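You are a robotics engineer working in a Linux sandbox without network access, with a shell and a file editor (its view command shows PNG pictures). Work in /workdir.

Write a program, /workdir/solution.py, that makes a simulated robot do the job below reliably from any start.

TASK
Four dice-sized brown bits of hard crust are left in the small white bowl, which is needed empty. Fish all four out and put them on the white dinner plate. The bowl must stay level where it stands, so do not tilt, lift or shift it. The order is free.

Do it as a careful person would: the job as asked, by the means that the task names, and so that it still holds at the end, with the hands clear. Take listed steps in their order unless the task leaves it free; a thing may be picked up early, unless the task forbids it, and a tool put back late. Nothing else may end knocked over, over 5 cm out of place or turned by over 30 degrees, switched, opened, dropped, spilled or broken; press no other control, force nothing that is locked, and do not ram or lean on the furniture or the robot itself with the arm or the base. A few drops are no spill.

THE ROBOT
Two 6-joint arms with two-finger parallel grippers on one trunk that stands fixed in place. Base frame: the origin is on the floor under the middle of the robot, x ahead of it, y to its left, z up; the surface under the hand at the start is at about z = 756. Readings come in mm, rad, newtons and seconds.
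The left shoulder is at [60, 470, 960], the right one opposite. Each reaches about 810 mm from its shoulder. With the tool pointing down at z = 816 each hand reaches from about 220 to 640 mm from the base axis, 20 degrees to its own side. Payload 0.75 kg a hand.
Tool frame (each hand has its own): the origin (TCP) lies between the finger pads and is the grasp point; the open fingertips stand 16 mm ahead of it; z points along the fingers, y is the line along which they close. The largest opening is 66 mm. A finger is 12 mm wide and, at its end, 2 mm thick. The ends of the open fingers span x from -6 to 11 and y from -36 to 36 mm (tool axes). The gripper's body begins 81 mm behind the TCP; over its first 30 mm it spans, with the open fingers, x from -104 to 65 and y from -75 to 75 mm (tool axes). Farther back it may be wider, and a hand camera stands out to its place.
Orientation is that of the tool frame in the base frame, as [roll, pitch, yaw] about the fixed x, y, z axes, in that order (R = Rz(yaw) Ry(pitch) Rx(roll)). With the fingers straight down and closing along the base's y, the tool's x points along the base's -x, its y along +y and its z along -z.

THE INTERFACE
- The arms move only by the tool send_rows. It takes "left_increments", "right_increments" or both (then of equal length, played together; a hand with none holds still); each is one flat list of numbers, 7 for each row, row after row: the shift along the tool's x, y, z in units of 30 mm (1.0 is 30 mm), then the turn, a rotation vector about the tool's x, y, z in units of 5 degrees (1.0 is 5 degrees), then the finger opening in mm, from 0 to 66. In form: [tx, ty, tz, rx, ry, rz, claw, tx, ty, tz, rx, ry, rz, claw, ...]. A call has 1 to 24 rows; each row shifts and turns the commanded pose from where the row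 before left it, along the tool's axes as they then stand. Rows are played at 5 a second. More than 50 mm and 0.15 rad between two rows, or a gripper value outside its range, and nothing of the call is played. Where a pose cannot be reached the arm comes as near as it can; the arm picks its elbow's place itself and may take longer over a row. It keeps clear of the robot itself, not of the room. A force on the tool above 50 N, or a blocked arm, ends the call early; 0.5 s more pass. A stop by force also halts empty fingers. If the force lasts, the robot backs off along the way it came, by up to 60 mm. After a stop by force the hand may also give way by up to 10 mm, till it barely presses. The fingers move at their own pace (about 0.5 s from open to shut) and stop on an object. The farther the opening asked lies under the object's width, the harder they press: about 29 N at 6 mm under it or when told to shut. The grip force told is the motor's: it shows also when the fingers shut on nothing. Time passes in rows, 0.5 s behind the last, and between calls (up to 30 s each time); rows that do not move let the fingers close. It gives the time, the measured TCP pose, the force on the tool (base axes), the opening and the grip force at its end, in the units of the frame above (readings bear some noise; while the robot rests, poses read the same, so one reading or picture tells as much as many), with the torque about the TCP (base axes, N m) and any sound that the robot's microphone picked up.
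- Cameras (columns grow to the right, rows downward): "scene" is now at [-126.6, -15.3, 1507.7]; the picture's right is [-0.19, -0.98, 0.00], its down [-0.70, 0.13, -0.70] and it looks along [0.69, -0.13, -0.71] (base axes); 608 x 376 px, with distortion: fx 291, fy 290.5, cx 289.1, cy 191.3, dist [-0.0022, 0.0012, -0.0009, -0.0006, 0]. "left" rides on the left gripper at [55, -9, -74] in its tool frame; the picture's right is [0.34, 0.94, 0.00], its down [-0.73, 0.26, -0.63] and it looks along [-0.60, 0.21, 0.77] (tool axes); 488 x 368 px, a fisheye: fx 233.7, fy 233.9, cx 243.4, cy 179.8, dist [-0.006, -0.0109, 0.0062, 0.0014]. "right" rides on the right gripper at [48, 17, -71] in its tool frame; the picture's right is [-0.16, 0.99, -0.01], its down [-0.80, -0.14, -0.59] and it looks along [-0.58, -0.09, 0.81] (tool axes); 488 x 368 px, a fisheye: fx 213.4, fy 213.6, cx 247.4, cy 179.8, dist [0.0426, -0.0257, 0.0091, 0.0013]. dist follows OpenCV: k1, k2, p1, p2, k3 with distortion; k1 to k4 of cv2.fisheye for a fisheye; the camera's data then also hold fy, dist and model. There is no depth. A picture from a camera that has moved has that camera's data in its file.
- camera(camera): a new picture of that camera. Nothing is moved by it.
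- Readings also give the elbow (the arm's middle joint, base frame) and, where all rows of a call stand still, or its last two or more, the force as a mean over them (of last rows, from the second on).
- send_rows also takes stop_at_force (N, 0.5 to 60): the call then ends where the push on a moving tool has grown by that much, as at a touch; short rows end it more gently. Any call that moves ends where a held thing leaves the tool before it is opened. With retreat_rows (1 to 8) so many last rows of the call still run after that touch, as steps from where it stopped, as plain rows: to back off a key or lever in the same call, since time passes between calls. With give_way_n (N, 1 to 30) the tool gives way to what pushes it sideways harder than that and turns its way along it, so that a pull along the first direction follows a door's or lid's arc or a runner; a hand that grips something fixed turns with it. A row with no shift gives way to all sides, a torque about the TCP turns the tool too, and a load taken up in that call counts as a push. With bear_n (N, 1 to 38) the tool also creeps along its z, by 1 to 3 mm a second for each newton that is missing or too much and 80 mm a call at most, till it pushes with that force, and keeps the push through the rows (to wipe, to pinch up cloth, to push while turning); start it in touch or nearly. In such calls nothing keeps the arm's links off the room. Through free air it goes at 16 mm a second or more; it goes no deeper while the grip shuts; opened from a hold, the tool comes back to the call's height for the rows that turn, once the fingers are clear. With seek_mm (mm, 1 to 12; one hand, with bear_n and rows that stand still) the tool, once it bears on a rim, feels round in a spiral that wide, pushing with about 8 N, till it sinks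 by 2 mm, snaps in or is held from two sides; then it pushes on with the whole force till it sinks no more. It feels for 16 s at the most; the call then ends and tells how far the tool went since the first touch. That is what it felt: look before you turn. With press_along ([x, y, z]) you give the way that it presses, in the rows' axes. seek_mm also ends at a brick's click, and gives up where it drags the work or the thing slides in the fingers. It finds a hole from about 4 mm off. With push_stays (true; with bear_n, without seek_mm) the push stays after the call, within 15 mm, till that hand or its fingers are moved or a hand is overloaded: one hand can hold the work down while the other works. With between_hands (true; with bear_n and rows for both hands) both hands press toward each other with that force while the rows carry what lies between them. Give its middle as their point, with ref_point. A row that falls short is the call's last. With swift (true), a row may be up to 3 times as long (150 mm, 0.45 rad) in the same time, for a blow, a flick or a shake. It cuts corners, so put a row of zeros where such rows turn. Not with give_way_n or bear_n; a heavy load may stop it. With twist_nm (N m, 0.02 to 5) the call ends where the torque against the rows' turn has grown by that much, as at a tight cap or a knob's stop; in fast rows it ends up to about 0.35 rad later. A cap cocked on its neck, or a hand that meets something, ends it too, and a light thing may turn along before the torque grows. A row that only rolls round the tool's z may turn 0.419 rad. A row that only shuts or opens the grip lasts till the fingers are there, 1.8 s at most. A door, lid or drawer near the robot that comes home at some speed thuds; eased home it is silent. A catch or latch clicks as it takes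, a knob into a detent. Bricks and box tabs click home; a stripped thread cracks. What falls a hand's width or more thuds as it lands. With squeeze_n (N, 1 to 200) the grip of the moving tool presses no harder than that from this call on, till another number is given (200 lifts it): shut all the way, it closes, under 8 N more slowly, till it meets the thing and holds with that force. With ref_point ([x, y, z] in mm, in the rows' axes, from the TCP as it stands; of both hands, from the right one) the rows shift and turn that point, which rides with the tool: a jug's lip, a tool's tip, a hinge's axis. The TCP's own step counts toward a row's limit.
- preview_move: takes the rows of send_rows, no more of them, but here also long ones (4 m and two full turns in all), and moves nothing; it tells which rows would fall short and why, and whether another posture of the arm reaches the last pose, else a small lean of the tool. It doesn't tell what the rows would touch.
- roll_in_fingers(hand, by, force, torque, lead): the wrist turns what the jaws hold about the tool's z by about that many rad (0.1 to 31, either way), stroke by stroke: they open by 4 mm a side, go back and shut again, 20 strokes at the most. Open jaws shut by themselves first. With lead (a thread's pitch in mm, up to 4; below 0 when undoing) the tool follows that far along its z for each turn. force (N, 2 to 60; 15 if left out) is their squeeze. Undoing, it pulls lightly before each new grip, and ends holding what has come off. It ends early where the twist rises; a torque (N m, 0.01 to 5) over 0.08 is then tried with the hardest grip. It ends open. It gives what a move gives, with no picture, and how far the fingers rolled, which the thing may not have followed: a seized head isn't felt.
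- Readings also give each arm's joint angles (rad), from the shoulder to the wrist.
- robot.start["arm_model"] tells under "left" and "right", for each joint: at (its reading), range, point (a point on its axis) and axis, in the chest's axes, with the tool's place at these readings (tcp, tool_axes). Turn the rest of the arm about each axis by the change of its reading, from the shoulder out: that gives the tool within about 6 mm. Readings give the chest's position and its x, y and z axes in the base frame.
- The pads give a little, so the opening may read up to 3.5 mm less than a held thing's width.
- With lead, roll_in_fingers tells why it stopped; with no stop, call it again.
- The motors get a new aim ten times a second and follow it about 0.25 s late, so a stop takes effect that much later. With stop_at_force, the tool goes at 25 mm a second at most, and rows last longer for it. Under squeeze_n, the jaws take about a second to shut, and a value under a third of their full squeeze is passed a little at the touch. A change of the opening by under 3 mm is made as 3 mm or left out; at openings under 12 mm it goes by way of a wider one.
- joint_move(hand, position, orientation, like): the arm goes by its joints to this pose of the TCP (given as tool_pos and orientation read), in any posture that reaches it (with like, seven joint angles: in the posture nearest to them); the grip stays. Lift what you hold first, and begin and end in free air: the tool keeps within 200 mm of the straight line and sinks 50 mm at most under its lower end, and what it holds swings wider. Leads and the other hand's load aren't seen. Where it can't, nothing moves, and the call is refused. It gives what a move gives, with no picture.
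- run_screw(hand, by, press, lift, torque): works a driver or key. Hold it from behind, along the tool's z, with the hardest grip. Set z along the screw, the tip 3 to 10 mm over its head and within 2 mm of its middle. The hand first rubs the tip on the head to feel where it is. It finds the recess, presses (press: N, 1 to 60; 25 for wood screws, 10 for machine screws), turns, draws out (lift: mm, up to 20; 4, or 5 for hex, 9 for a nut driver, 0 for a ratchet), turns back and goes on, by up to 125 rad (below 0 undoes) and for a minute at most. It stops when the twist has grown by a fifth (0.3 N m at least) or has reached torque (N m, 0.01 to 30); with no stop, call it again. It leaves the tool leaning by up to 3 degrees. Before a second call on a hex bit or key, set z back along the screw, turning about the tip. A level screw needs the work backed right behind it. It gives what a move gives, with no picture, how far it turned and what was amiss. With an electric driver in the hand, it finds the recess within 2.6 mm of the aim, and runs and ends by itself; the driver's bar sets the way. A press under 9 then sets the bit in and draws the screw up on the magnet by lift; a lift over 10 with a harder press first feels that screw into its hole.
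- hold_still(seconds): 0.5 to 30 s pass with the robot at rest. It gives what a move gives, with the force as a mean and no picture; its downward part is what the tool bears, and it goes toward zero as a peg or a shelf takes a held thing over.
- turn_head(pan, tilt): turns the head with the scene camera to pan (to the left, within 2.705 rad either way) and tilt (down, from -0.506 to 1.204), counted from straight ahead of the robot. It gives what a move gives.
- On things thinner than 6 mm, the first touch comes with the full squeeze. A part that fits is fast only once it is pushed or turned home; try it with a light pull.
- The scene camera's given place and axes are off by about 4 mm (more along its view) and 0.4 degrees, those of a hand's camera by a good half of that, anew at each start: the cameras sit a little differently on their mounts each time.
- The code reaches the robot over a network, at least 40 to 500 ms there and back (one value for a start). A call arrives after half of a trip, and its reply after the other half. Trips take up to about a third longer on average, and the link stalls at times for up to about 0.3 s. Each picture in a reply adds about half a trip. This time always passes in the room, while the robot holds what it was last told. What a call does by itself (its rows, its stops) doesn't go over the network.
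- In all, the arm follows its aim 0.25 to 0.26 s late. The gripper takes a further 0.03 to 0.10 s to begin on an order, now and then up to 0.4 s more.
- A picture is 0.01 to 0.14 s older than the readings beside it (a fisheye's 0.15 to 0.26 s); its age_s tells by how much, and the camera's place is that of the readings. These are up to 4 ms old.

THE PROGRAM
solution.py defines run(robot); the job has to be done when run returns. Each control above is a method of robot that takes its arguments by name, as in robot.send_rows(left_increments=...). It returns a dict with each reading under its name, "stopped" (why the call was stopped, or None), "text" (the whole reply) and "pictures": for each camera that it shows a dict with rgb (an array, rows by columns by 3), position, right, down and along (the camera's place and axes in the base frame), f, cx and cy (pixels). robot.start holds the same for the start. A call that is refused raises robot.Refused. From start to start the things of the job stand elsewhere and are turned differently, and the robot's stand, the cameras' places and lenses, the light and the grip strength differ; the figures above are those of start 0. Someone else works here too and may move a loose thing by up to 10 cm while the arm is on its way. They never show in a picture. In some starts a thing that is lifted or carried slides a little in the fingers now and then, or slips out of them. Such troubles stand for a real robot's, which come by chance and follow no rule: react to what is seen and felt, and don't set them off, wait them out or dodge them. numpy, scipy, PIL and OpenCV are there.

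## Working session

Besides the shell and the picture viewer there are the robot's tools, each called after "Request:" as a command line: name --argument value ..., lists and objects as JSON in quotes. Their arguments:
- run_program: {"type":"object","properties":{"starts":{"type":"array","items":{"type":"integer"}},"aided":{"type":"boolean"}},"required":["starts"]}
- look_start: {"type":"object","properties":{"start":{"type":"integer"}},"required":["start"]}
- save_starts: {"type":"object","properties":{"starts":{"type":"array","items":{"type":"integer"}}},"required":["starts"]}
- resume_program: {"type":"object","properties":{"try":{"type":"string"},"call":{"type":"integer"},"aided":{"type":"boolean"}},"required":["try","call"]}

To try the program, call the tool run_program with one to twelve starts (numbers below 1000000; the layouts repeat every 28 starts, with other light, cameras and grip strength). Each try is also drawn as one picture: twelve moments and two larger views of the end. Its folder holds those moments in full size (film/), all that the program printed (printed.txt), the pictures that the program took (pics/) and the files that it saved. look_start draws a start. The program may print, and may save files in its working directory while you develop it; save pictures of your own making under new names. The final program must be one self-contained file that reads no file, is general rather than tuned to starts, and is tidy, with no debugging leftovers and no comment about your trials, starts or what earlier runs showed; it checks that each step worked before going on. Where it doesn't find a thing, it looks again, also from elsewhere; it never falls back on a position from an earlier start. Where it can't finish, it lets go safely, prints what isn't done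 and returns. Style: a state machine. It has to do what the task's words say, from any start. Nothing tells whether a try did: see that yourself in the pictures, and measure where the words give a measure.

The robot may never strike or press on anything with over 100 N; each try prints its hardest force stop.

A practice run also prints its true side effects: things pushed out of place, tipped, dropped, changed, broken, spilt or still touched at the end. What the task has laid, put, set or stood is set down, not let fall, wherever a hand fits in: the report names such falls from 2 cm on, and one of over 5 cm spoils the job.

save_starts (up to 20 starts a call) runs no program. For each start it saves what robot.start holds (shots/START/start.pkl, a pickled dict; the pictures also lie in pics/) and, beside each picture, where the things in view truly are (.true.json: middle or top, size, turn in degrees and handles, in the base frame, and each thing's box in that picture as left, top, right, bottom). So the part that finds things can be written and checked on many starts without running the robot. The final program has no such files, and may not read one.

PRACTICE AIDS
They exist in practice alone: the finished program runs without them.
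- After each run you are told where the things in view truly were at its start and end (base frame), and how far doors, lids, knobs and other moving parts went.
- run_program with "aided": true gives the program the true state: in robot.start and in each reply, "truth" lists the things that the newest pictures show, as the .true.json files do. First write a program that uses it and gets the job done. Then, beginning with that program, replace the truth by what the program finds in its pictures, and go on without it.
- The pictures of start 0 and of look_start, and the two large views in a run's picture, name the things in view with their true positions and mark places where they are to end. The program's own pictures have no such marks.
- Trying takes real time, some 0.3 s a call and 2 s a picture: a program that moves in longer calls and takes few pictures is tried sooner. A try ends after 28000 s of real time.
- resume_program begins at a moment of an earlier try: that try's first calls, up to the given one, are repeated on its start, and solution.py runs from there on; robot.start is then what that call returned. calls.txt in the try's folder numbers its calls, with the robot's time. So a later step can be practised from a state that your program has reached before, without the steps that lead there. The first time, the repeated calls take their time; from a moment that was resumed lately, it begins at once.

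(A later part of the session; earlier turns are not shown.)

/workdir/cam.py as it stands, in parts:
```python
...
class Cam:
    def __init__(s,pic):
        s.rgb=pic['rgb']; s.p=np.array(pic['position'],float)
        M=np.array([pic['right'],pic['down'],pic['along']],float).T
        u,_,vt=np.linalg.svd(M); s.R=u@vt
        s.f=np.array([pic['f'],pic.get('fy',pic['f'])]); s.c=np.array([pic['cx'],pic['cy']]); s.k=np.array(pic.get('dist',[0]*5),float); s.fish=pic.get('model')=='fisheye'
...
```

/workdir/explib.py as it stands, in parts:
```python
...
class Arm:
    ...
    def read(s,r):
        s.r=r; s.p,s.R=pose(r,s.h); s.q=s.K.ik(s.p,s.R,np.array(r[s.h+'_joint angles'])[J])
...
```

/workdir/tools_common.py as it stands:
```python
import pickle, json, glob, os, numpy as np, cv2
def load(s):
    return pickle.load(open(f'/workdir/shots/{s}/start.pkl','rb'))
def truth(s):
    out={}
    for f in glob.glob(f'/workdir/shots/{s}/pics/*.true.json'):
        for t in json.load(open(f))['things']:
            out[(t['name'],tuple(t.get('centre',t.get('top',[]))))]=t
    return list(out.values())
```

View /workdir/pics/a.png

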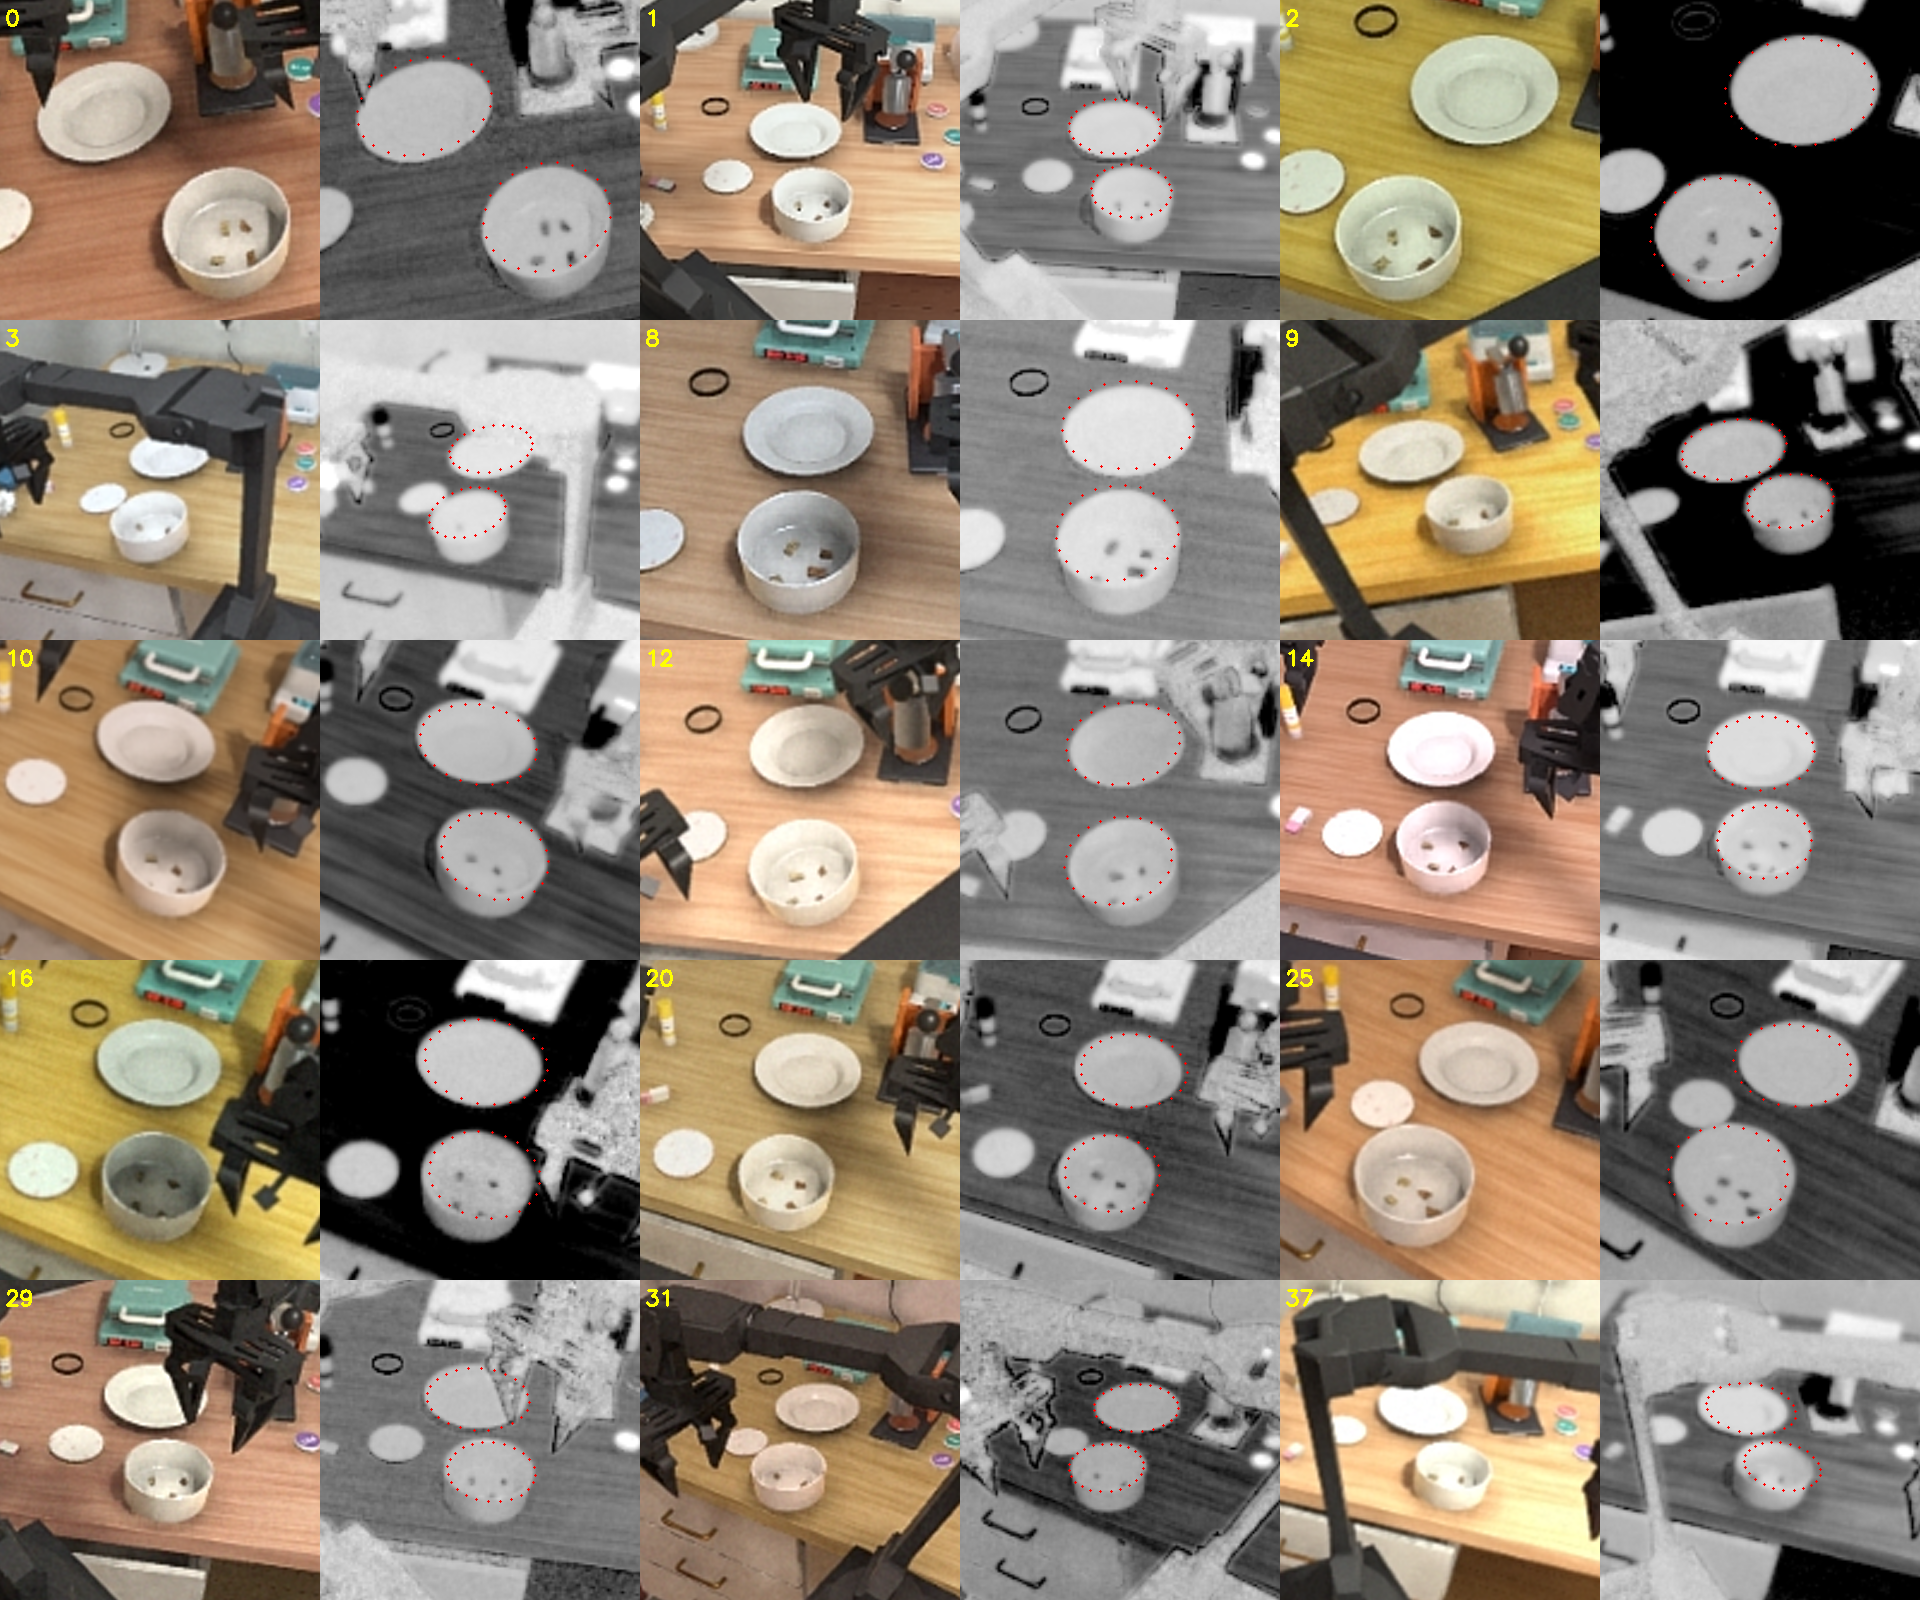

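```bash
cd /workdir; mkdir -p src; cat > src/a_head.py <<'E'
"""Fish four bits of crust out of a small bowl and set them down on a dinner plate.

The scene camera finds the two dishes; the hand camera then measures the bowl and
guides the fingertips to each bit. Lengths are in mm and angles in rad throughout.
"""
from dataclasses import dataclass, replace

import cv2
import numpy as np
from scipy import ndimage
from scipy.optimize import least_squares
from scipy.spatial import cKDTree
from scipy.spatial.transform import Rotation

E
cat > src/b_vision.py <<'E'

def unit(angle):
    return np.stack([np.cos(angle), np.sin(angle)], -1)


def at_height(xy, z):
    xy = np.asarray(xy, float)
    return np.concatenate([xy, np.broadcast_to(z, xy.shape[:-1])[..., None]], -1)


def grid(centre, half, step):
    axis = np.arange(-half, half + step / 2, step)
    return np.stack(np.meshgrid(axis, axis), -1) + centre


class View:
    """One picture with its camera model."""

    def __init__(self, picture):
        self.rgb = np.asarray(picture["rgb"], np.float32)
        self.position = np.array(picture["position"], float)
        axes = np.array([picture["right"], picture["down"], picture["along"]], float).T
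        self.axes = Rotation.from_matrix(axes).as_matrix()
        self.focal = np.array([picture["f"], picture.get("fy", picture["f"])], float)
        self.middle = np.array([picture["cx"], picture["cy"]], float)
        self.dist = np.array(picture.get("dist", np.zeros(5)), float)
        self.fisheye = picture.get("model") == "fisheye"
        log = np.log(cv2.GaussianBlur(self.rgb, (0, 0), 0.7) + 8)
        self.pale = log[..., 2] - (log[..., 0] + log[..., 1]) / 2
        self.light = self.rgb.max(2)
        self.hidden = np.zeros(self.light.shape, np.float32)

    def project(self, points):
        x, y, z = np.moveaxis((points - self.position) @ self.axes, -1, 0)
        k = self.dist
        if self.fisheye:
            off = np.hypot(x, y) + 1e-9
            angle = np.arctan2(off, z)
            scale = angle * np.polyval([k[3], k[2], k[1], k[0], 1], angle ** 2) / off
            flat = [x * scale, y * scale]
        else:
            z = np.maximum(z, np.hypot(x, y) / 3 + 1e-9)
            x, y = x / z, y / z
            r2 = x * x + y * y
            scale = np.polyval([k[4], k[1], k[0], 1], r2)
            flat = [x * scale + 2 * k[2] * x * y + k[3] * (r2 + 2 * x * x),
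                    y * scale + 2 * k[3] * x * y + k[2] * (r2 + 2 * y * y)]
        return np.stack(flat, -1) * self.focal + self.middle

    def pixel_size(self, point):
        return np.linalg.norm(point - self.position, axis=-1) / self.focal[0]


def sample(image, pixels, outside=None):
    mode = {"mode": "nearest"} if outside is None else {"mode": "constant", "cval": outside}
    return ndimage.map_coordinates(image, [pixels[..., 1], pixels[..., 0]], order=1, **mode)


@dataclass
class Dish:
    xy: np.ndarray
    radius: float
    rim: float
    wall: float
    quality: float = 0.0


def outline(view, dish, xy, radius, count):
    """Directions and heights of the dish's outline: its rim, or its foot where the wall shows."""
    out = unit(np.linspace(0, 2 * np.pi, count, endpoint=False))
    beyond = (view.position[:2] - xy) @ out.T - radius
    drop = dish.wall * radius
    foot = beyond * drop > 0.03 * radius * (view.position[2] - dish.rim)
    return out, np.where(foot, 0.97, 1.0), np.where(foot, dish.rim - drop, dish.rim)


def outline_score(view, dish, centres, radius, gap):
    out, scale, z = outline(view, dish, centres, radius, 32)
    values, seen = [], True
    for step in (-gap, gap):
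        pixels = view.project(at_height(centres[:, None] + out * (radius * scale + step)[..., None], z))
        values.append(sample(view.pale, pixels))
        seen = seen & (sample(view.hidden, pixels, 1.0) < 0.5)
    inner = np.median(values[0], axis=1, keepdims=True)
    edge = values[0] - values[1] - 0.5 * np.abs(values[0] - inner)
    return (np.clip(edge / 0.12, -0.3, 1) * seen).sum(1) / np.maximum(seen.sum(1), 20)


def rim_edges(view, dish, reach):
    out, scale, z = outline(view, dish, dish.xy, dish.radius, 120)
    pixel = view.pixel_size(at_height(dish.xy, dish.rim))
    steps = np.arange(-reach - 3 * pixel, reach + 3 * pixel, pixel / 4)
    radii = dish.radius * scale[:, None] + steps
    pixels = view.project(at_height(dish.xy + out[:, None] * radii[..., None], z[:, None]))
    fall = -ndimage.gaussian_filter1d(sample(view.pale, pixels), 4, axis=1, order=1, mode="nearest") * 16
    best = np.argmax(fall, axis=1)
    rows = np.arange(len(out))
    seen = ndimage.maximum_filter1d(sample(view.hidden, pixels, 1.0), 17, axis=1)[rows, best] < 0.5
    good = seen & (fall[rows, best] > 0.06)
    return (dish.xy + out * radii[rows, best][:, None])[good], scale[good], seen.sum(), pixel


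def fit_dish(view, dish):
    for reach in (10, 4):
        points, scale, seen, pixel = rim_edges(view, dish, reach)
        if len(points) < 20:
            return replace(dish, quality=0.0)
        fit = least_squares(lambda v: np.linalg.norm(points - v[:2], axis=1) - v[2] * scale,
                            [*dish.xy, dish.radius], loss="cauchy", f_scale=pixel)
        on_edge = np.sum(np.abs(fit.fun) < 1.0 + pixel)
        dish = replace(dish, xy=fit.x[:2], radius=fit.x[2], quality=on_edge / max(seen, 72))
    return dish


def find_dishes(view, dish, centres, spread):
    """Fits of this kind of dish round the given centres, the best first."""
    pixels = view.project(at_height(centres, dish.rim))
    centres = centres[sample(view.hidden, pixels, 2.0) < 1.5]
    if not len(centres):
        return []
    radii = dish.radius * np.linspace(1 - spread, 1 + spread, 3)
    scores = np.array([outline_score(view, dish, centres, radius, 8.0) for radius in radii])
    score, size = scores.max(0), scores.argmax(0)
    found = []
    for _ in range(5):
        best = np.argmax(score)
        if score[best] < 0.3:
            break
        fit = fit_dish(view, replace(dish, xy=centres[best], radius=radii[size[best]]))
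        fit.score = score[best]
        if abs(fit.radius / dish.radius - 1) < 2 * spread:
            found.append(fit)
        score[np.linalg.norm(centres - centres[best], axis=1) < dish.radius] = 0
    return sorted(found, key=lambda d: -d.quality)
E
cat > t_scene.py <<'E'
from tools_common import *
import time,sys
exec(open('src/a_head.py').read()+open('src/b_vision.py').read())
G=grid([0,0],1200,7).reshape(-1,2); d=np.minimum(np.hypot(G[:,0]-60,G[:,1]-470),np.hypot(G[:,0]-60,G[:,1]+470)); G=G[(d<780)&(G[:,0]>200)]
for s in range(int(sys.argv[1]),int(sys.argv[2])):
    st=load(s); T=truth(s); v=View(st['pictures']['scene']); t0=time.time(); out=[]
    for name,dish in (('small bowl',Dish(None,69,820,.8)),('dinner plate',Dish(None,91,784,0))):
        t=[t for t in T if t['name']==name]; c=np.array(t[0]['centre'][:2]) if t else np.zeros(2); r=t[0]['size'][0]/2 if t else 0
        F=find_dishes(v,dish,G,.07)
        out.append(' '.join('[d%.0f r%+.1f q%.2f s%.2f]'%(np.linalg.norm(f.xy-c),f.radius-r,f.quality,f.score) for f in F[:3]))
    print(s,'%-75s'%out[0],'|',out[1],'%.1fs'%(time.time()-t0))
E
python3 t_scene.py 0 40
```

```text
0 [d6 r-0.5 q0.93 s0.96] [d255 r-1.6 q0.47 s0.87] [d544 r-6.2 q0.44 s0.55]    | [d14 r+0.5 q0.98 s1.00] [d599 r+10.1 q0.47 s0.61] [d414 r-4.1 q0.43 s0.48] 1.5s
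1 [d11 r-0.4 q1.00 s0.98] [d415 r+1.5 q0.57 s0.46] [d198 r-2.1 q0.55 s0.84]   | [d15 r+1.9 q0.97 s1.00] [d231 r+0.2 q0.47 s0.38] [d372 r+8.9 q0.39 s0.38] 1.0s
2 [d7 r+0.3 q1.00 s1.00] [d242 r+8.5 q0.47 s0.93] [d413 r+2.1 q0.43 s0.55]    | [d10 r+2.4 q1.00 s1.00] [d683 r-9.4 q1.00 s1.00] [d342 r-3.3 q0.45 s0.75] 1.1s
3 [d7 r+0.2 q0.91 s0.92] [d618 r+2.1 q0.45 s0.41] [d241 r+4.6 q0.45 s0.59]    | [d16 r+4.1 q0.62 s0.63] [d830 r-5.5 q0.55 s0.51] [d725 r-4.1 q0.48 s0.57] 0.7s
4 [d13 r+1.1 q1.00 s1.00] [d576 r-8.2 q0.48 s0.64] [d283 r+0.1 q0.46 s0.79]   | [d13 r+3.3 q0.93 s0.92] [d249 r-12.7 q0.80 s0.92] [d690 r-2.5 q0.52 s0.52] 1.5s
5 [d7 r+0.8 q0.88 s0.85] [d592 r-8.2 q0.59 s0.72] [d212 r+5.0 q0.52 s0.80]    | [d7 r+3.4 q1.00 s1.00] [d652 r-8.3 q0.72 s0.72] [d219 r-12.9 q0.47 s0.42] 1.5s
6 [d5 r-0.6 q0.97 s0.98] [d619 r-8.8 q0.66 s0.96] [d196 r-3.3 q0.59 s0.81]    | [d7 r+1.5 q1.00 s1.00] [d652 r-4.6 q0.96 s0.94] [d253 r-0.3 q0.34 s0.46] 1.2s
7 [d11 r-1.6 q0.90 s0.99] [d196 r+3.1 q0.53 s0.84] [d587 r-1.9 q0.52 s0.65]   | [d13 r-0.2 q1.00 s1.00] [d673 r-6.0 q0.81 s0.73] [d788 r+1.8 q0.46 s0.57] 1.3s
8 [d1 r-0.1 q0.96 s0.95] [d623 r-8.2 q0.65 s0.86] [d198 r-0.8 q0.42 s0.83]    | [d3 r+2.1 q1.00 s1.00] [d671 r-1.8 q1.00 s1.00] [d410 r-2.0 q0.39 s0.55] 1.2s
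9 [d5 r+0.7 q1.00 s1.00] [d208 r-2.5 q0.64 s0.88] [d362 r+6.0 q0.48 s0.45]    | [d8 r+4.4 q1.00 s1.00] [d222 r-1.4 q0.47 s0.47] [d1062 r-10.2 q0.35 s0.42] 1.0s
10 [d12 r+0.9 q1.00 s0.99] [d685 r-8.2 q0.60 s0.89] [d418 r-1.7 q0.48 s0.51]   | [d685 r-8.5 q1.00 s1.00] [d15 r+4.7 q0.92 s0.92] [d411 r-3.9 q0.41 s0.50] 1.2s
11 [d4 r+0.7 q1.00 s1.00] [d240 r+1.2 q0.65 s0.91] [d656 r-3.0 q0.44 s0.55]    | [d7 r+3.7 q0.92 s0.93] [d678 r-3.4 q0.85 s0.85] [d407 r-4.5 q0.38 s0.51] 1.3s
12 [d7 r-0.8 q0.90 s0.91] [d231 r-2.9 q0.64 s0.77] [d277 r-7.4 q0.43 s0.53]    | [d11 r+1.2 q1.00 s1.00] [d693 r-6.6 q0.67 s0.58] [d295 r-3.6 q0.54 s0.63] 1.1s
13 [d412 r+75.3 q0.88 s0.89] [d797 r+59.9 q0.65 s0.79] [d648 r+76.7 q0.48 s0.61] | [d437 r+82.1 q0.97 s0.95] [d817 r+84.0 q0.83 s0.82] [d645 r+93.6 q0.71 s0.74] 1.3s
14 [d9 r+0.5 q1.00 s1.00] [d216 r+0.4 q0.57 s0.88] [d1038 r+6.9 q0.56 s0.57]   | [d8 r+3.8 q1.00 s1.00] [d662 r-2.6 q0.83 s0.88] [d403 r-1.7 q0.45 s0.45] 1.3s
15 [d8 r+0.7 q0.99 s0.98] [d644 r-4.8 q0.59 s0.77] [d244 r+7.5 q0.57 s0.79]    | [d13 r+4.0 q1.00 s1.00] [d683 r-9.0 q1.00 s1.00] [d195 r-15.1 q0.49 s0.50] 1.2s
16 [d13 r-0.9 q1.00 s1.00] [d212 r+0.9 q0.55 s0.94] [d661 r-7.2 q0.46 s0.55]   | [d16 r+2.0 q1.00 s1.00] [d652 r-7.6 q0.85 s0.87] [d207 r+1.0 q0.34 s0.64] 1.2s
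17 [d7 r+0.1 q0.89 s0.82] [d194 r+0.2 q0.55 s0.81] [d415 r-3.9 q0.42 s0.36]    | [d7 r+2.1 q1.00 s1.00] [d415 r-5.4 q0.46 s0.41] [d424 r-3.2 q0.38 s0.50] 1.2s
18 [d5 r+1.0 q0.91 s0.92] [d329 r+9.7 q0.44 s0.43] [d750 r+9.8 q0.42 s0.49]    | [d7 r+3.2 q1.00 s0.99] [d676 r-7.9 q0.72 s0.80] [d636 r-3.0 q0.38 s0.45] 1.3s
19 [d5 r-0.4 q1.00 s1.00] [d254 r-0.1 q0.52 s0.90] [d279 r-5.4 q0.47 s0.51]    | [d4 r+2.5 q1.00 s1.00] [d655 r-3.7 q0.75 s0.75] [d629 r+12.4 q0.42 s0.52] 1.5s
20 [d10 r+0.9 q1.00 s0.99] [d242 r+5.0 q0.68 s0.82] [d618 r-5.1 q0.68 s0.72]   | [d13 r+3.9 q1.00 s1.00] [d677 r-7.3 q1.00 s1.00] [d207 r-10.2 q0.42 s0.40] 1.3s
21 [d3 r-0.6 q0.89 s1.00] [d277 r+2.9 q0.53 s0.87] [d442 r+0.2 q0.45 s0.56]    | [d6 r+2.9 q1.00 s1.00] [d410 r-1.4 q0.43 s0.59] [d235 r+4.3 q0.27 s0.45] 1.4s
22 [d12 r-1.3 q1.00 s1.00] [d233 r+1.7 q0.54 s0.89] [d314 r-3.9 q0.43 s0.55]   | [d16 r+0.5 q1.00 s1.00] [d694 r-6.8 q0.72 s0.75] [d236 r+0.1 q0.28 s0.59] 1.4s
23 [d8 r-0.9 q0.92 s0.96] [d588 r-14.5 q0.63 s0.91] [d209 r-4.3 q0.54 s0.69]   | [d17 r+0.2 q0.84 s0.84] [d228 r-12.8 q0.82 s0.75] [d679 r-10.7 q0.82 s0.80] 1.4s
24 [d12 r+1.2 q1.00 s1.00] [d309 r-4.0 q0.54 s0.90] [d481 r-4.8 q0.52 s0.80]   | [d14 r+3.8 q1.00 s1.00] [d277 r-8.8 q0.86 s0.93] [d677 r-0.9 q0.84 s0.89] 1.2s
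25 [d14 r+1.6 q0.90 s0.94] [d259 r-2.3 q0.54 s0.90] [d597 r+3.4 q0.51 s0.59]   | [d15 r+4.4 q1.00 s1.00] [d224 r-8.5 q0.85 s0.82] [d1026 r-7.5 q0.78 s0.72] 1.4s
26 [d13 r+1.5 q1.00 s1.00] [d291 r-4.9 q0.47 s0.85] [d283 r-11.9 q0.41 s0.52]  | [d12 r+3.4 q1.00 s1.00] [d263 r-9.3 q0.88 s0.89] [d224 r+3.1 q0.39 s0.49] 1.4s
27 [d3 r-0.8 q0.88 s0.92] [d230 r-2.2 q0.63 s0.74] [d865 r-0.4 q0.40 s0.60]    | [d222 r-16.1 q0.96 s0.84] [d5 r+1.1 q0.82 s0.81] [d782 r-1.0 q0.51 s0.41] 1.4s
28 [d8 r-0.8 q1.00 s0.99] [d1094 r-7.8 q0.59 s0.69] [d262 r-1.2 q0.54 s0.69]   | [d10 r+0.1 q0.83 s0.84] [d399 r-4.8 q0.42 s0.44] [d602 r+11.2 q0.41 s0.67] 1.4s
29 [d6 r+0.8 q1.00 s0.84] [d218 r-4.7 q0.62 s0.66] [d423 r+3.7 q0.41 s0.45]    | [d8 r+3.9 q0.83 s0.80] [d745 r-0.2 q0.45 s0.32] [d797 r+1.2 q0.41 s0.32] 0.9s
30 [d5 r-0.1 q1.00 s1.00] [d229 r+7.9 q0.62 s0.90]                             | [d5 r+2.1 q1.00 s1.00] [d1031 r-12.8 q1.00 s1.00] [d325 r-6.4 q0.55 s0.68] 1.5s
31 [d10 r+0.6 q0.93 s0.93] [d245 r-4.5 q0.60 s0.84] [d795 r-6.4 q0.51 s0.45]   | [d7 r+4.1 q1.00 s1.00] [d729 r-6.3 q0.40 s0.43] [d773 r-3.3 q0.38 s0.41] 1.0s
32 [d7 r+0.5 q1.00 s1.00] [d225 r-7.9 q0.47 s0.72] [d581 r-10.2 q0.45 s0.62]   | [d4 r+2.2 q1.00 s1.00] [d257 r-13.7 q0.83 s0.91] [d1029 r+5.4 q0.48 s0.63] 1.6s
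33 [d6 r+0.3 q0.99 s0.94] [d211 r+4.4 q0.48 s0.83] [d307 r+6.8 q0.45 s0.57]    | [d7 r+2.7 q1.00 s1.00] [d211 r+3.2 q0.40 s0.46] [d371 r-6.3 q0.33 s0.44] 1.4s
34 [d6 r-0.2 q1.00 s1.00] [d197 r-1.8 q0.57 s0.95] [d287 r+0.8 q0.47 s0.57]    | [d5 r+2.5 q1.00 s1.00] [d650 r-4.1 q0.85 s0.86] [d205 r+0.1 q0.40 s0.50] 1.6s
35 [d1 r-0.9 q0.89 s0.94] [d615 r-5.8 q0.53 s0.82] [d210 r+4.4 q0.53 s0.79]    | [d2 r+1.8 q0.99 s0.95] [d665 r-6.9 q0.84 s0.81] [d188 r-3.6 q0.38 s0.40] 1.2s
36 [d9 r+1.5 q1.00 s1.00] [d212 r-1.5 q0.56 s0.82] [d810 r-7.9 q0.39 s0.55]    | [d675 r-2.5 q1.00 s1.00] [d10 r+4.5 q0.86 s0.86] [d406 r+1.5 q0.48 s0.60] 1.3s
37 [d15 r-0.9 q1.00 s0.87] [d203 r-5.4 q0.57 s0.63] [d732 r-4.6 q0.55 s0.57]   | [d19 r+2.8 q0.86 s0.90] [d207 r-4.1 q0.48 s0.37] [d964 r-2.5 q0.43 s0.57] 0.8s
38 [d3 r+0.4 q0.98 s0.96] [d539 r-2.3 q0.49 s0.62] [d683 r-7.3 q0.48 s0.80]    | [d687 r-5.6 q1.00 s1.00] [d5 r+3.3 q0.91 s0.92] [d906 r-3.0 q0.36 s0.55] 1.4s
39 [d6 r+0.1 q1.00 s1.00] [d236 r+0.6 q0.50 s0.91] [d369 r+3.0 q0.42 s0.54]    | [d7 r+3.1 q1.00 s1.00] [d682 r-4.2 q0.76 s0.85] [d371 r+10.1 q0.46 s0.48] 1.1s
```

```bash
cd /workdir; ls . src runs; cat > t_rival.py <<'E'
from tools_common import *
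exec(open('src/a_head.py').read()+open('src/b_vision.py').read())
G=grid([0,0],1200,7).reshape(-1,2); d=np.minimum(np.hypot(G[:,0]-60,G[:,1]-470),np.hypot(G[:,0]-60,G[:,1]+470)); G=G[(d<780)&(G[:,0]>200)]
ims=[]
for s in (2,10,13,27,30,36):
    st=load(s); v=View(st['pictures']['scene']); im=st['pictures']['scene']['rgb'].copy()
    for f in find_dishes(v,Dish(None,91,784,0),G,.07):
        if f.quality>.65:
            uv=v.project(at_height(f.xy+f.radius*unit(np.linspace(0,6.28,40)),f.rim)); cv2.polylines(im,[uv.astype(np.int32)],True,(0,255,0),1)
            inner=np.median(sample(v.light,v.project(at_height(f.xy+.8*f.radius*unit(np.linspace(0,6.28,40)),f.rim))))
            cv2.putText(im,'%.2f/%d'%(f.quality,inner),tuple(uv[0].astype(int).tolist()),0,.45,(255,0,255),1)
    ims.append(im)
cv2.imwrite('pics/a.png',np.vstack([np.hstack(ims[i:i+3]) for i in (0,3)])[...,::-1])
E
python3 t_rival.py
```

```text
.:
cam.py
exp2.py
exp3.py
explib.py
kin.py
pics
runs
shots
solution.py
src
start0
t_scene.py
tools_common.py

runs:
003_start0
004_start0
005_start0

src:
a_head.py
b_vision.py
```

View /workdir/pics/a.png

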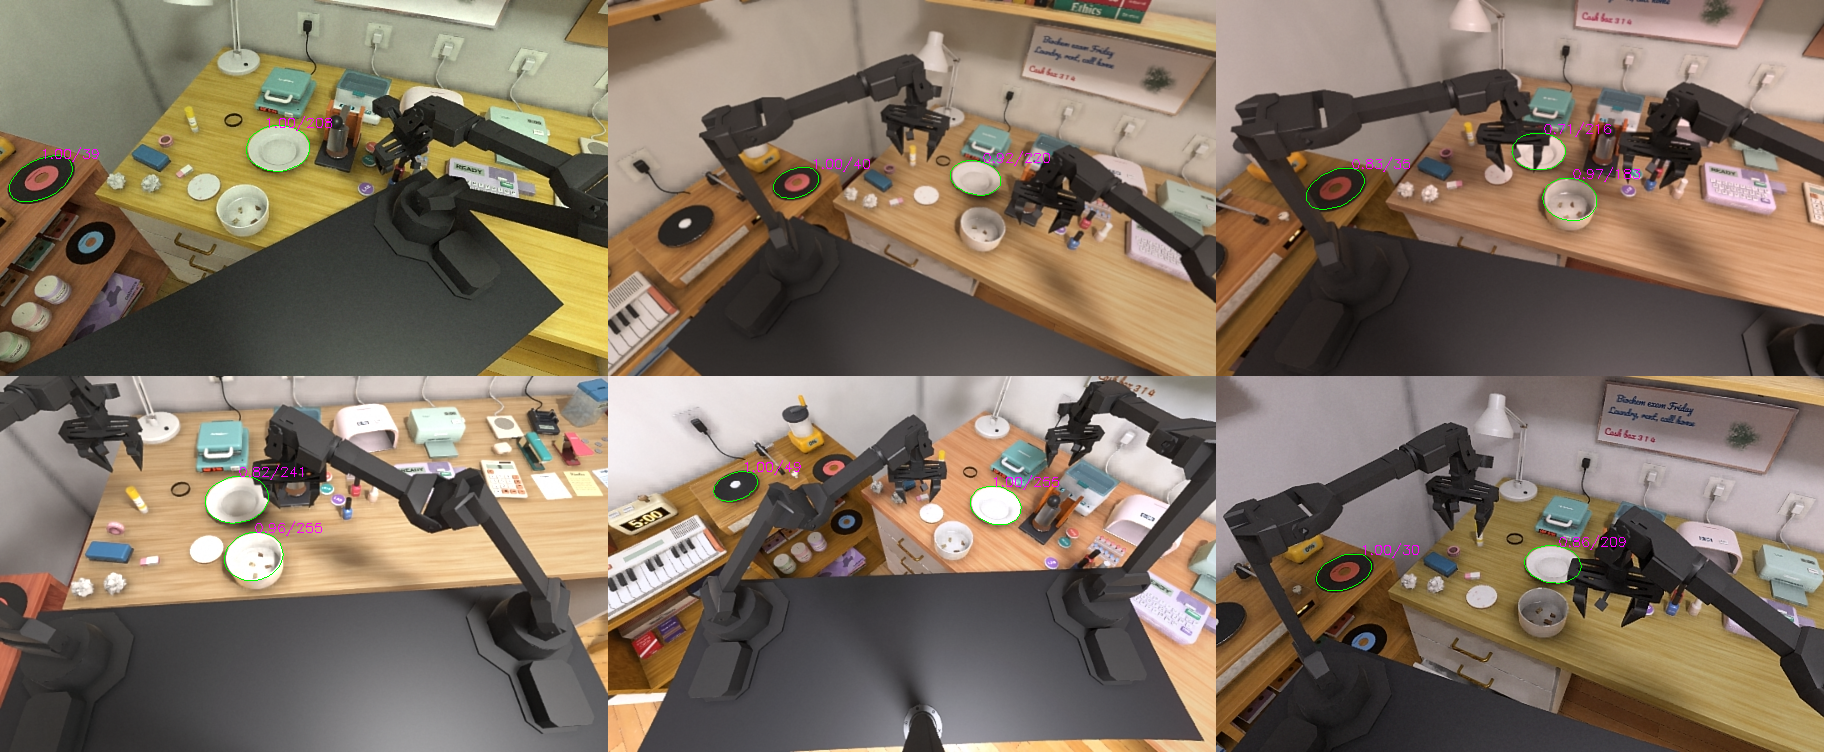

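```bash
cd /workdir; python3 - <<'E'
s=open('src/b_vision.py').read()
s=s.replace('''        seen = seen & (sample(view.hidden, pixels, 1.0) < 0.5)
    inner =''','''        seen = seen & (sample(view.hidden, pixels, 1.0) < 0.5)
        if step < 0:
            bright = sample(view.light, pixels) > DARK
    inner =''')
s=s.replace("(np.clip(edge / 0.12, -0.3, 1) * seen).sum(1)","(np.clip(edge / 0.12, -0.3, 1) * (seen & bright)).sum(1)")
s="DARK = 65\n"+s
open('src/b_vision.py','w').write(s)
E
cat > src/c_arm.py <<'E'


class Interrupted(Exception):
    """A move ended early or could not be made."""


def turn(vector):
    return Rotation.from_rotvec(vector).as_matrix()


def turn_vector(matrix):
    return Rotation.from_matrix(matrix).as_rotvec()


def pointing_down(heading, lean=(0.0, 0.0)):
    """Tool axes with the hand camera looking along heading and the wrist leant toward lean."""
    return turn([-lean[1], lean[0], 0]) @ turn([0, 0, heading]) @ np.diag([-1.0, 1.0, -1.0])


@dataclass
class Pose:
    """Where the middle of the fingertips is, and the tool's axes."""
    tip: np.ndarray
    axes: np.ndarray

    def place(self, points):
        return self.tip + points @ self.axes.T

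    def at(self, z):
        return Pose(at_height(self.tip[:2], z), self.axes)

    def toward(self, other, part):
        return Pose(self.tip + part * (other.tip - self.tip),
                    self.axes @ turn(part * turn_vector(self.axes.T @ other.axes)))


class Kinematics:
    def __init__(self, start, side):
        model = start["arm_model"][side]
        chest, chest_axes = np.array(start["chest position"]), np.array(start["chest axes"])
        self.zero = np.array(model["at"])[JOINTS]
        self.limits = np.array(model["range"])[JOINTS]
        self.points = np.array(model["point"])[JOINTS] @ chest_axes + chest
        self.directions = np.array(model["axis"])[JOINTS] @ chest_axes
        self.directions /= np.linalg.norm(self.directions, axis=1, keepdims=True)
        self.axes = Rotation.from_matrix((np.array(model["tool_axes"]) @ chest_axes).T).as_matrix()
        self.tip = np.array(model["tcp"]) @ chest_axes + chest + self.axes @ TIP

    def chain(self, joints):
        rotation, shift, points, directions = np.eye(3), np.zeros(3), [], []
        steps = turn(self.directions * (joints - self.zero)[:, None])
        for point, direction, step in zip(self.points, self.directions, steps):
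            points.append(rotation @ point + shift)
            directions.append(rotation @ direction)
            shift = shift + rotation @ (point - step @ point)
            rotation = rotation @ step
        return Pose(rotation @ self.tip + shift, rotation @ self.axes), np.array(points), np.array(directions)

    def solve(self, goal, joints):
        """Joint angles for a pose, near the given ones; None where it is out of reach."""
        for _ in range(40):
            pose, points, directions = self.chain(joints)
            error = np.r_[goal.tip - pose.tip, turn_vector(goal.axes @ pose.axes.T)]
            jacobian = np.c_[np.cross(directions, pose.tip - points), directions].T
            change = np.linalg.lstsq(jacobian, error, rcond=None)[0]
            size = np.abs(change).max()
            if size < 1e-5:
                return joints
            joints = np.clip(joints + change * min(1, 0.4 / size), *self.limits.T)
        return None


class Arm:
    """Moves one hand along straight lines and makes up for the friction in its joints.

    A joint that turns forward rests at aim + lag, one that turns back at aim + lag + play.
    Both figures are refined from the readings by a small Kalman filter for each joint.
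    """

    def __init__(self, robot, side):
        self.robot, self.side = robot, side
        self.model = Kinematics(robot.start, side)
        self.shoulder = self.model.points[1][:2]
        self.read(robot.start)
        self.aim = self.joints.copy()
        self.unsure = np.zeros(6, bool)
        self.claw = WIDE_OPEN
        self.friction = np.array([[-3.3, 6.6], [-6, 43], [-13, 17], [-3, 6], [-3, 12], [-2.5, 5]]) / 1000
        spread = np.array([[3, 2], [6, 8], [7, 5], [3, 2], [4, 3], [3, 2]]) / 1000
        self.doubt = np.array([np.diag(row ** 2) for row in spread])

    def read(self, reply):
        self.reply = reply
        axes = Rotation.from_euler("xyz", reply[f"{self.side}_orientation"]).as_matrix()
        self.pose = Pose(np.array(reply[f"{self.side}_tool_pos"]) + axes @ TIP, axes)
        joints = np.array(reply[f"{self.side}_joint angles"])[JOINTS]
        exact = self.model.solve(self.pose, joints)
        self.joints = joints if exact is None else exact
        self.opening = reply[f"{self.side}_opening"]
        self.force = np.array(reply.get(f"{self.side}_mean force", reply[f"{self.side}_force"]))

    def lag_weights(self, joints, direction):
        wrist = self.model.chain(joints)[1][4]
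        load = np.ones(6)
        load[1] = 0.15 + 0.85 * np.linalg.norm(wrist[:2] - self.shoulder) / 520
        return np.c_[np.ones(6), load * (1 - direction) / 2]

    def lag(self, joints, direction):
        return (self.lag_weights(joints, direction) * self.friction).sum(1)

    def learn(self, direction):
        weights = self.lag_weights(self.joints, direction)
        surprise = self.joints - self.aim - self.lag(self.joints, direction)
        for i in np.flatnonzero(direction):
            if self.unsure[i]:
                self.aim[i] += surprise[i]
                self.unsure[i] = False
                continue
            self.doubt[i] += np.diag([0.4 * JITTER[i], 0.2 * JITTER[i]]) ** 2
            link = self.doubt[i] @ weights[i]
            variance = weights[i] @ link + JITTER[i] ** 2
            limit = 3 * np.sqrt(variance)
            self.friction[i] += link / variance * np.clip(surprise[i], -limit, limit)
            self.doubt[i] -= np.outer(link, link) / variance

    def play(self, aims, rest=0, **options):
        rows, last = [], self.model.chain(self.aim)[0]
        for aim in aims:
            first, goal = last, self.model.chain(aim)[0]
            angle = np.linalg.norm(turn_vector(first.axes.T @ goal.axes))
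            parts = int(max(np.linalg.norm(goal.tip - first.tip) / 45, angle / 0.145)) + 1
            for part in range(1, parts + 1):
                pose = first.toward(goal, part / parts)
                shift = last.axes.T @ (pose.place(-TIP) - last.place(-TIP))
                rows.append([*shift / 30, *np.degrees(turn_vector(last.axes.T @ pose.axes)) / 5, self.claw])
                last = pose
        rows += [[0] * 6 + [self.claw]] * rest
        for first in range(0, len(rows), 24):
            numbers = [float(value) for row in rows[first:first + 24] for value in row]
            reply = self.robot.send_rows(**{f"{self.side}_increments": numbers}, **options)
            self.read(reply)
            trouble = reply["stopped"] or next((key for key in reply if "out of reach" in key), None)
            if trouble:
                self.aim, self.unsure[:] = self.joints.copy(), True
                raise Interrupted(trouble)
        if len(aims):
            self.aim = aims[-1].copy()

    def follow(self, path, rest=0, free=True):
        """Runs through a list of joint angles; free says that nothing will be touched."""
        direction, turned_at, lag, aims = np.zeros(6), self.joints, self.joints - self.aim, []
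        for joints in path:
            moves = np.abs(joints - turned_at) > 0.4 * JITTER
            direction = np.where(moves, np.sign(joints - turned_at), direction)
            turned_at = np.where(moves, joints, turned_at)
            lag = np.where(direction != 0, self.lag(joints, direction), lag)
            aims.append(joints - lag)
        self.play(aims, rest)
        if free:
            self.learn(direction)

    def move(self, goal, speed=120.0, rest=0, free=True):
        start, joints, path = self.pose, self.joints, []
        angle = np.linalg.norm(turn_vector(start.axes.T @ goal.axes))
        seconds = max(np.linalg.norm(goal.tip - start.tip) / speed, angle / 0.45)
        count = int(seconds * 5) + 1
        for part in (1 - np.cos(np.pi * np.arange(1, count + 1) / count)) / 2:
            joints = self.model.solve(start.toward(goal, part), joints)
            if joints is None:
                raise Interrupted("out of reach")
            path.append(joints)
        self.follow(path, rest, free)

    def grip(self, opening, rest=1, **options):
        self.claw = float(opening)
        self.play([], rest, **options)
E
cat > src/a_const.py <<'E'
JOINTS = [0, 1, 3, 4, 5, 6]
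JITTER = np.array([2.0, 3.0, 5.0, 2.5, 3.5, 3.0]) / 1000
TIP = np.array([3.0, 0.0, 16.0])
WIDE_OPEN = 66.0
E
cat > exp4.py <<'E'

import pickle
np.set_printoptions(suppress=True,linewidth=200,precision=1)
def run(robot):
    LOG=[]
    T=robot.start['truth']
    v=View(robot.start['pictures']['scene'])
    G=grid([0,0],1200,7).reshape(-1,2); d=np.minimum(np.hypot(G[:,0]-60,G[:,1]-470),np.hypot(G[:,0]-60,G[:,1]+470)); G=G[(d<780)&(G[:,0]>200)]
    bowl=find_dishes(v,Dish(None,69,820,.8),G,.07)[0]
    plate=find_dishes(v,Dish(None,93,784,0),G[np.linalg.norm(G-bowl.xy,axis=1)>140],.07)[0]
    print(bowl,plate)
    arms=sorted([Arm(robot,s) for s in ('left','right')],key=lambda a:np.linalg.norm(a.shoulder-plate.xy))
    a,o=arms
    def mv(arm,goal,tag='',**k):
        arm.move(goal,**k)
        print(tag,arm.reply['clock'],goal.tip,'err',arm.pose.tip-goal.tip,'F',arm.force,'fr',(arm.friction*1000).round(0).astype(int).tolist())
    def pic(tag,c=None):
        r=robot.camera(camera=c or a.side); LOG.append(dict(tag=tag,h=a.side,pic=r['pictures'][c or a.side],truth=r.get('truth'),r=a.reply)); return View(r['pictures'][c or a.side])
    try:
        LOG.append(dict(tag='start',h=a.side,pic=robot.start['pictures']['scene'],truth=T,r=robot.start,bowl=vars(bowl),plate=vars(plate)))
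        sg=np.sign(o.shoulder[1])
        if o.pose.tip[2]<940: mv(o,Pose(at_height(o.pose.tip[:2]+[40,0],1030),pointing_down(0)))
        mv(o,Pose(np.array([290,sg*350,1040]),pointing_down(-sg*.4)),'park')
        pic('parked','scene')
        if a.pose.tip[2]<1010: mv(a,Pose(at_height(a.pose.tip[:2],1020),pointing_down(0)),'raise')
        u=bowl.xy-a.shoulder; rad=np.arctan2(u[1],u[0]); w=plate.xy-bowl.xy; way=np.arctan2(w[1],w[0])
        head=way+.4; R=pointing_down(head)
        mv(a,Pose(at_height(bowl.xy-30*unit(head),1010),R),'over',rest=2); v=pic('z1010')
        pic('over','scene')
        mv(a,Pose(at_height(bowl.xy-30*unit(head),940),R),rest=2); v=pic('z940')
        bowl=find_dishes(v,bowl,grid(bowl.xy,40,5).reshape(-1,2),.07)[0]; print(bowl)
        mv(a,Pose(at_height(bowl.xy-30*unit(head),895),R),rest=2); v=pic('z895')
        mv(a,Pose(at_height(bowl.xy-30*unit(head),850),R),rest=2); v=pic('z850')
        bowl=find_dishes(v,bowl,grid(bowl.xy,40,5).reshape(-1,2),.07)[0]; print(bowl)
        a.claw=34
        mv(a,Pose(at_height(bowl.xy-10*unit(head),850),R),rest=3); v=pic('z850c34')
        C=np.array([t['centre'] for t in LOG[-1]['truth'] if 'crumb' in t['name']]); floor=C[0,2]-4
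        g=grid(bowl.xy,10,2).reshape(-1,2); spot=g[np.argmax(np.linalg.norm(g[:,None]-C[:,:2],axis=2).min(1))]
        a.claw=24
        mv(a,Pose(at_height(spot,floor+40),R),speed=60,rest=2); v=pic('f40')
        mv(a,Pose(at_height(spot,floor+20),R),speed=40,rest=2); v=pic('f20')
        a.grip(0,rest=2); pic('f20c0')
        z=floor+12
        mv(a,Pose(at_height(spot,z),R),speed=30,rest=3); f0=a.force[2]
        q=a.joints; P=a.pose; z=P.tip[2]
        for i in range(14):
            z-=2; qn=a.model.solve(P.at(z),q); a.play([a.aim+qn-q],rest=3); q=qn
            print('  touch',round(z-floor,1),a.pose.tip-P.at(z).tip,a.force)
            if a.pose.tip[2]-z>3.5 or a.force[2]-f0>6: break
        print('TOUCH read-true',a.pose.tip[2]-floor); pic('touch')
        mv(a,a.pose.at(floor+15),'lift',speed=30)
        mv(a,a.pose.at(floor+80),'lift',speed=60); pic('end')
        print([t['centre'] for t in LOG[-1]['truth'] if 'bowl' in t['name']],[t['centre'] for t in T if 'bowl' in t['name']])
    finally:
        pickle.dump(LOG,open('log.pkl','wb'))
E
cat src/a_head.py src/a_const.py src/b_vision.py src/c_arm.py exp4.py > solution.py; python3 t_scene.py 0 14 | cut -c1-170
```

```text
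0 [d6 r-0.5 q0.93 s0.96] [d255 r-1.6 q0.47 s0.87] [d544 r-6.2 q0.44 s0.55]    | [d14 r+0.5 q0.98 s1.00] [d599 r+10.1 q0.47 s0.61] [d248 r+2.9 q0.45 s0.37] 1.6s
1 [d11 r-0.4 q1.00 s0.98] [d415 r+1.5 q0.57 s0.46] [d198 r-2.1 q0.55 s0.84]   | [d15 r+1.9 q0.97 s1.00] [d233 r+0.5 q0.45 s0.40] [d372 r+8.9 q0.39 s0.38] 1.2s
2 [d7 r+0.3 q1.00 s1.00] [d537 r-3.4 q0.49 s0.47] [d242 r+8.5 q0.47 s0.93]    | [d10 r+2.4 q1.00 s1.00] [d342 r-3.3 q0.45 s0.75] [d426 r+4.6 q0.41 s0.56] 1.3s
3 [d7 r+0.2 q0.91 s0.92] [d618 r+2.2 q0.47 s0.43] [d241 r+4.6 q0.45 s0.58]    | [d15 r+4.4 q0.62 s0.63] [d830 r-5.5 q0.55 s0.49] [d488 r+7.6 q0.45 s0.46] 0.8s
4 [d13 r+1.1 q1.00 s1.00] [d283 r+0.1 q0.46 s0.79] [d731 r-4.1 q0.38 s0.47]   | [d13 r+3.3 q0.93 s0.94] [d249 r-12.7 q0.80 s0.92] [d457 r-13.1 q0.41 s0.48] 1.8s
5 [d7 r+0.8 q0.88 s0.85] [d212 r+5.0 q0.52 s0.80] [d323 r+5.8 q0.44 s0.42]    | [d7 r+3.4 q1.00 s1.00] [d392 r-6.6 q0.39 s0.47] [d325 r-10.7 q0.38 s0.36] 1.6s
6 [d5 r-0.6 q0.97 s0.98] [d618 r-9.1 q0.62 s0.47] [d196 r-3.3 q0.59 s0.81]    | [d7 r+1.5 q1.00 s1.00] [d652 r-4.6 q0.96 s0.39] [d407 r+1.8 q0.25 s0.42] 1.5s
7 [d11 r-1.6 q0.90 s0.99] [d196 r+3.1 q0.53 s0.84] [d587 r-1.9 q0.52 s0.65]   | [d13 r-0.2 q1.00 s1.00] [d788 r+1.8 q0.46 s0.57] [d596 r+6.2 q0.38 s0.58] 1.6s
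8 [d1 r-0.1 q0.96 s0.95] [d623 r-8.2 q0.65 s0.38] [d198 r-0.8 q0.42 s0.83]    | [d3 r+2.1 q1.00 s1.00] [d410 r-2.0 q0.39 s0.55] [d446 r-1.4 q0.32 s0.49] 1.5s
9 [d5 r+0.7 q1.00 s1.00] [d208 r-2.5 q0.64 s0.88] [d362 r+5.7 q0.62 s0.40]    | [d8 r+4.4 q1.00 s1.00] [d222 r-1.5 q0.47 s0.41] [d369 r+10.5 q0.40 s0.39] 1.3s
10 [d12 r+0.9 q1.00 s0.99] [d686 r-8.8 q0.62 s0.54] [d418 r-1.7 q0.48 s0.51]   | [d685 r-8.5 q1.00 s0.55] [d15 r+4.7 q0.92 s0.92] [d411 r-3.9 q0.42 s0.55] 1.4s
11 [d4 r+0.7 q1.00 s1.00] [d240 r+1.2 q0.65 s0.91] [d1013 r+0.6 q0.48 s0.49]   | [d7 r+3.7 q0.92 s0.93] [d407 r-4.5 q0.38 s0.51] 1.5s
12 [d7 r-0.8 q0.90 s0.91] [d231 r-2.9 q0.64 s0.77] [d277 r-7.4 q0.43 s0.47]    | [d11 r+1.2 q1.00 s1.00] [d295 r-3.6 q0.54 s0.62] [d412 r-9.3 q0.53 s0.40] 1.3s
13 [d412 r+75.3 q0.88 s0.89] [d621 r+67.2 q0.45 s0.48] [d741 r+67.9 q0.42 s0.58] | [d437 r+82.1 q0.97 s0.95] [d645 r+93.6 q0.71 s0.76] [d765 r+101.4 q0.38 s0.62] 1.5s
```

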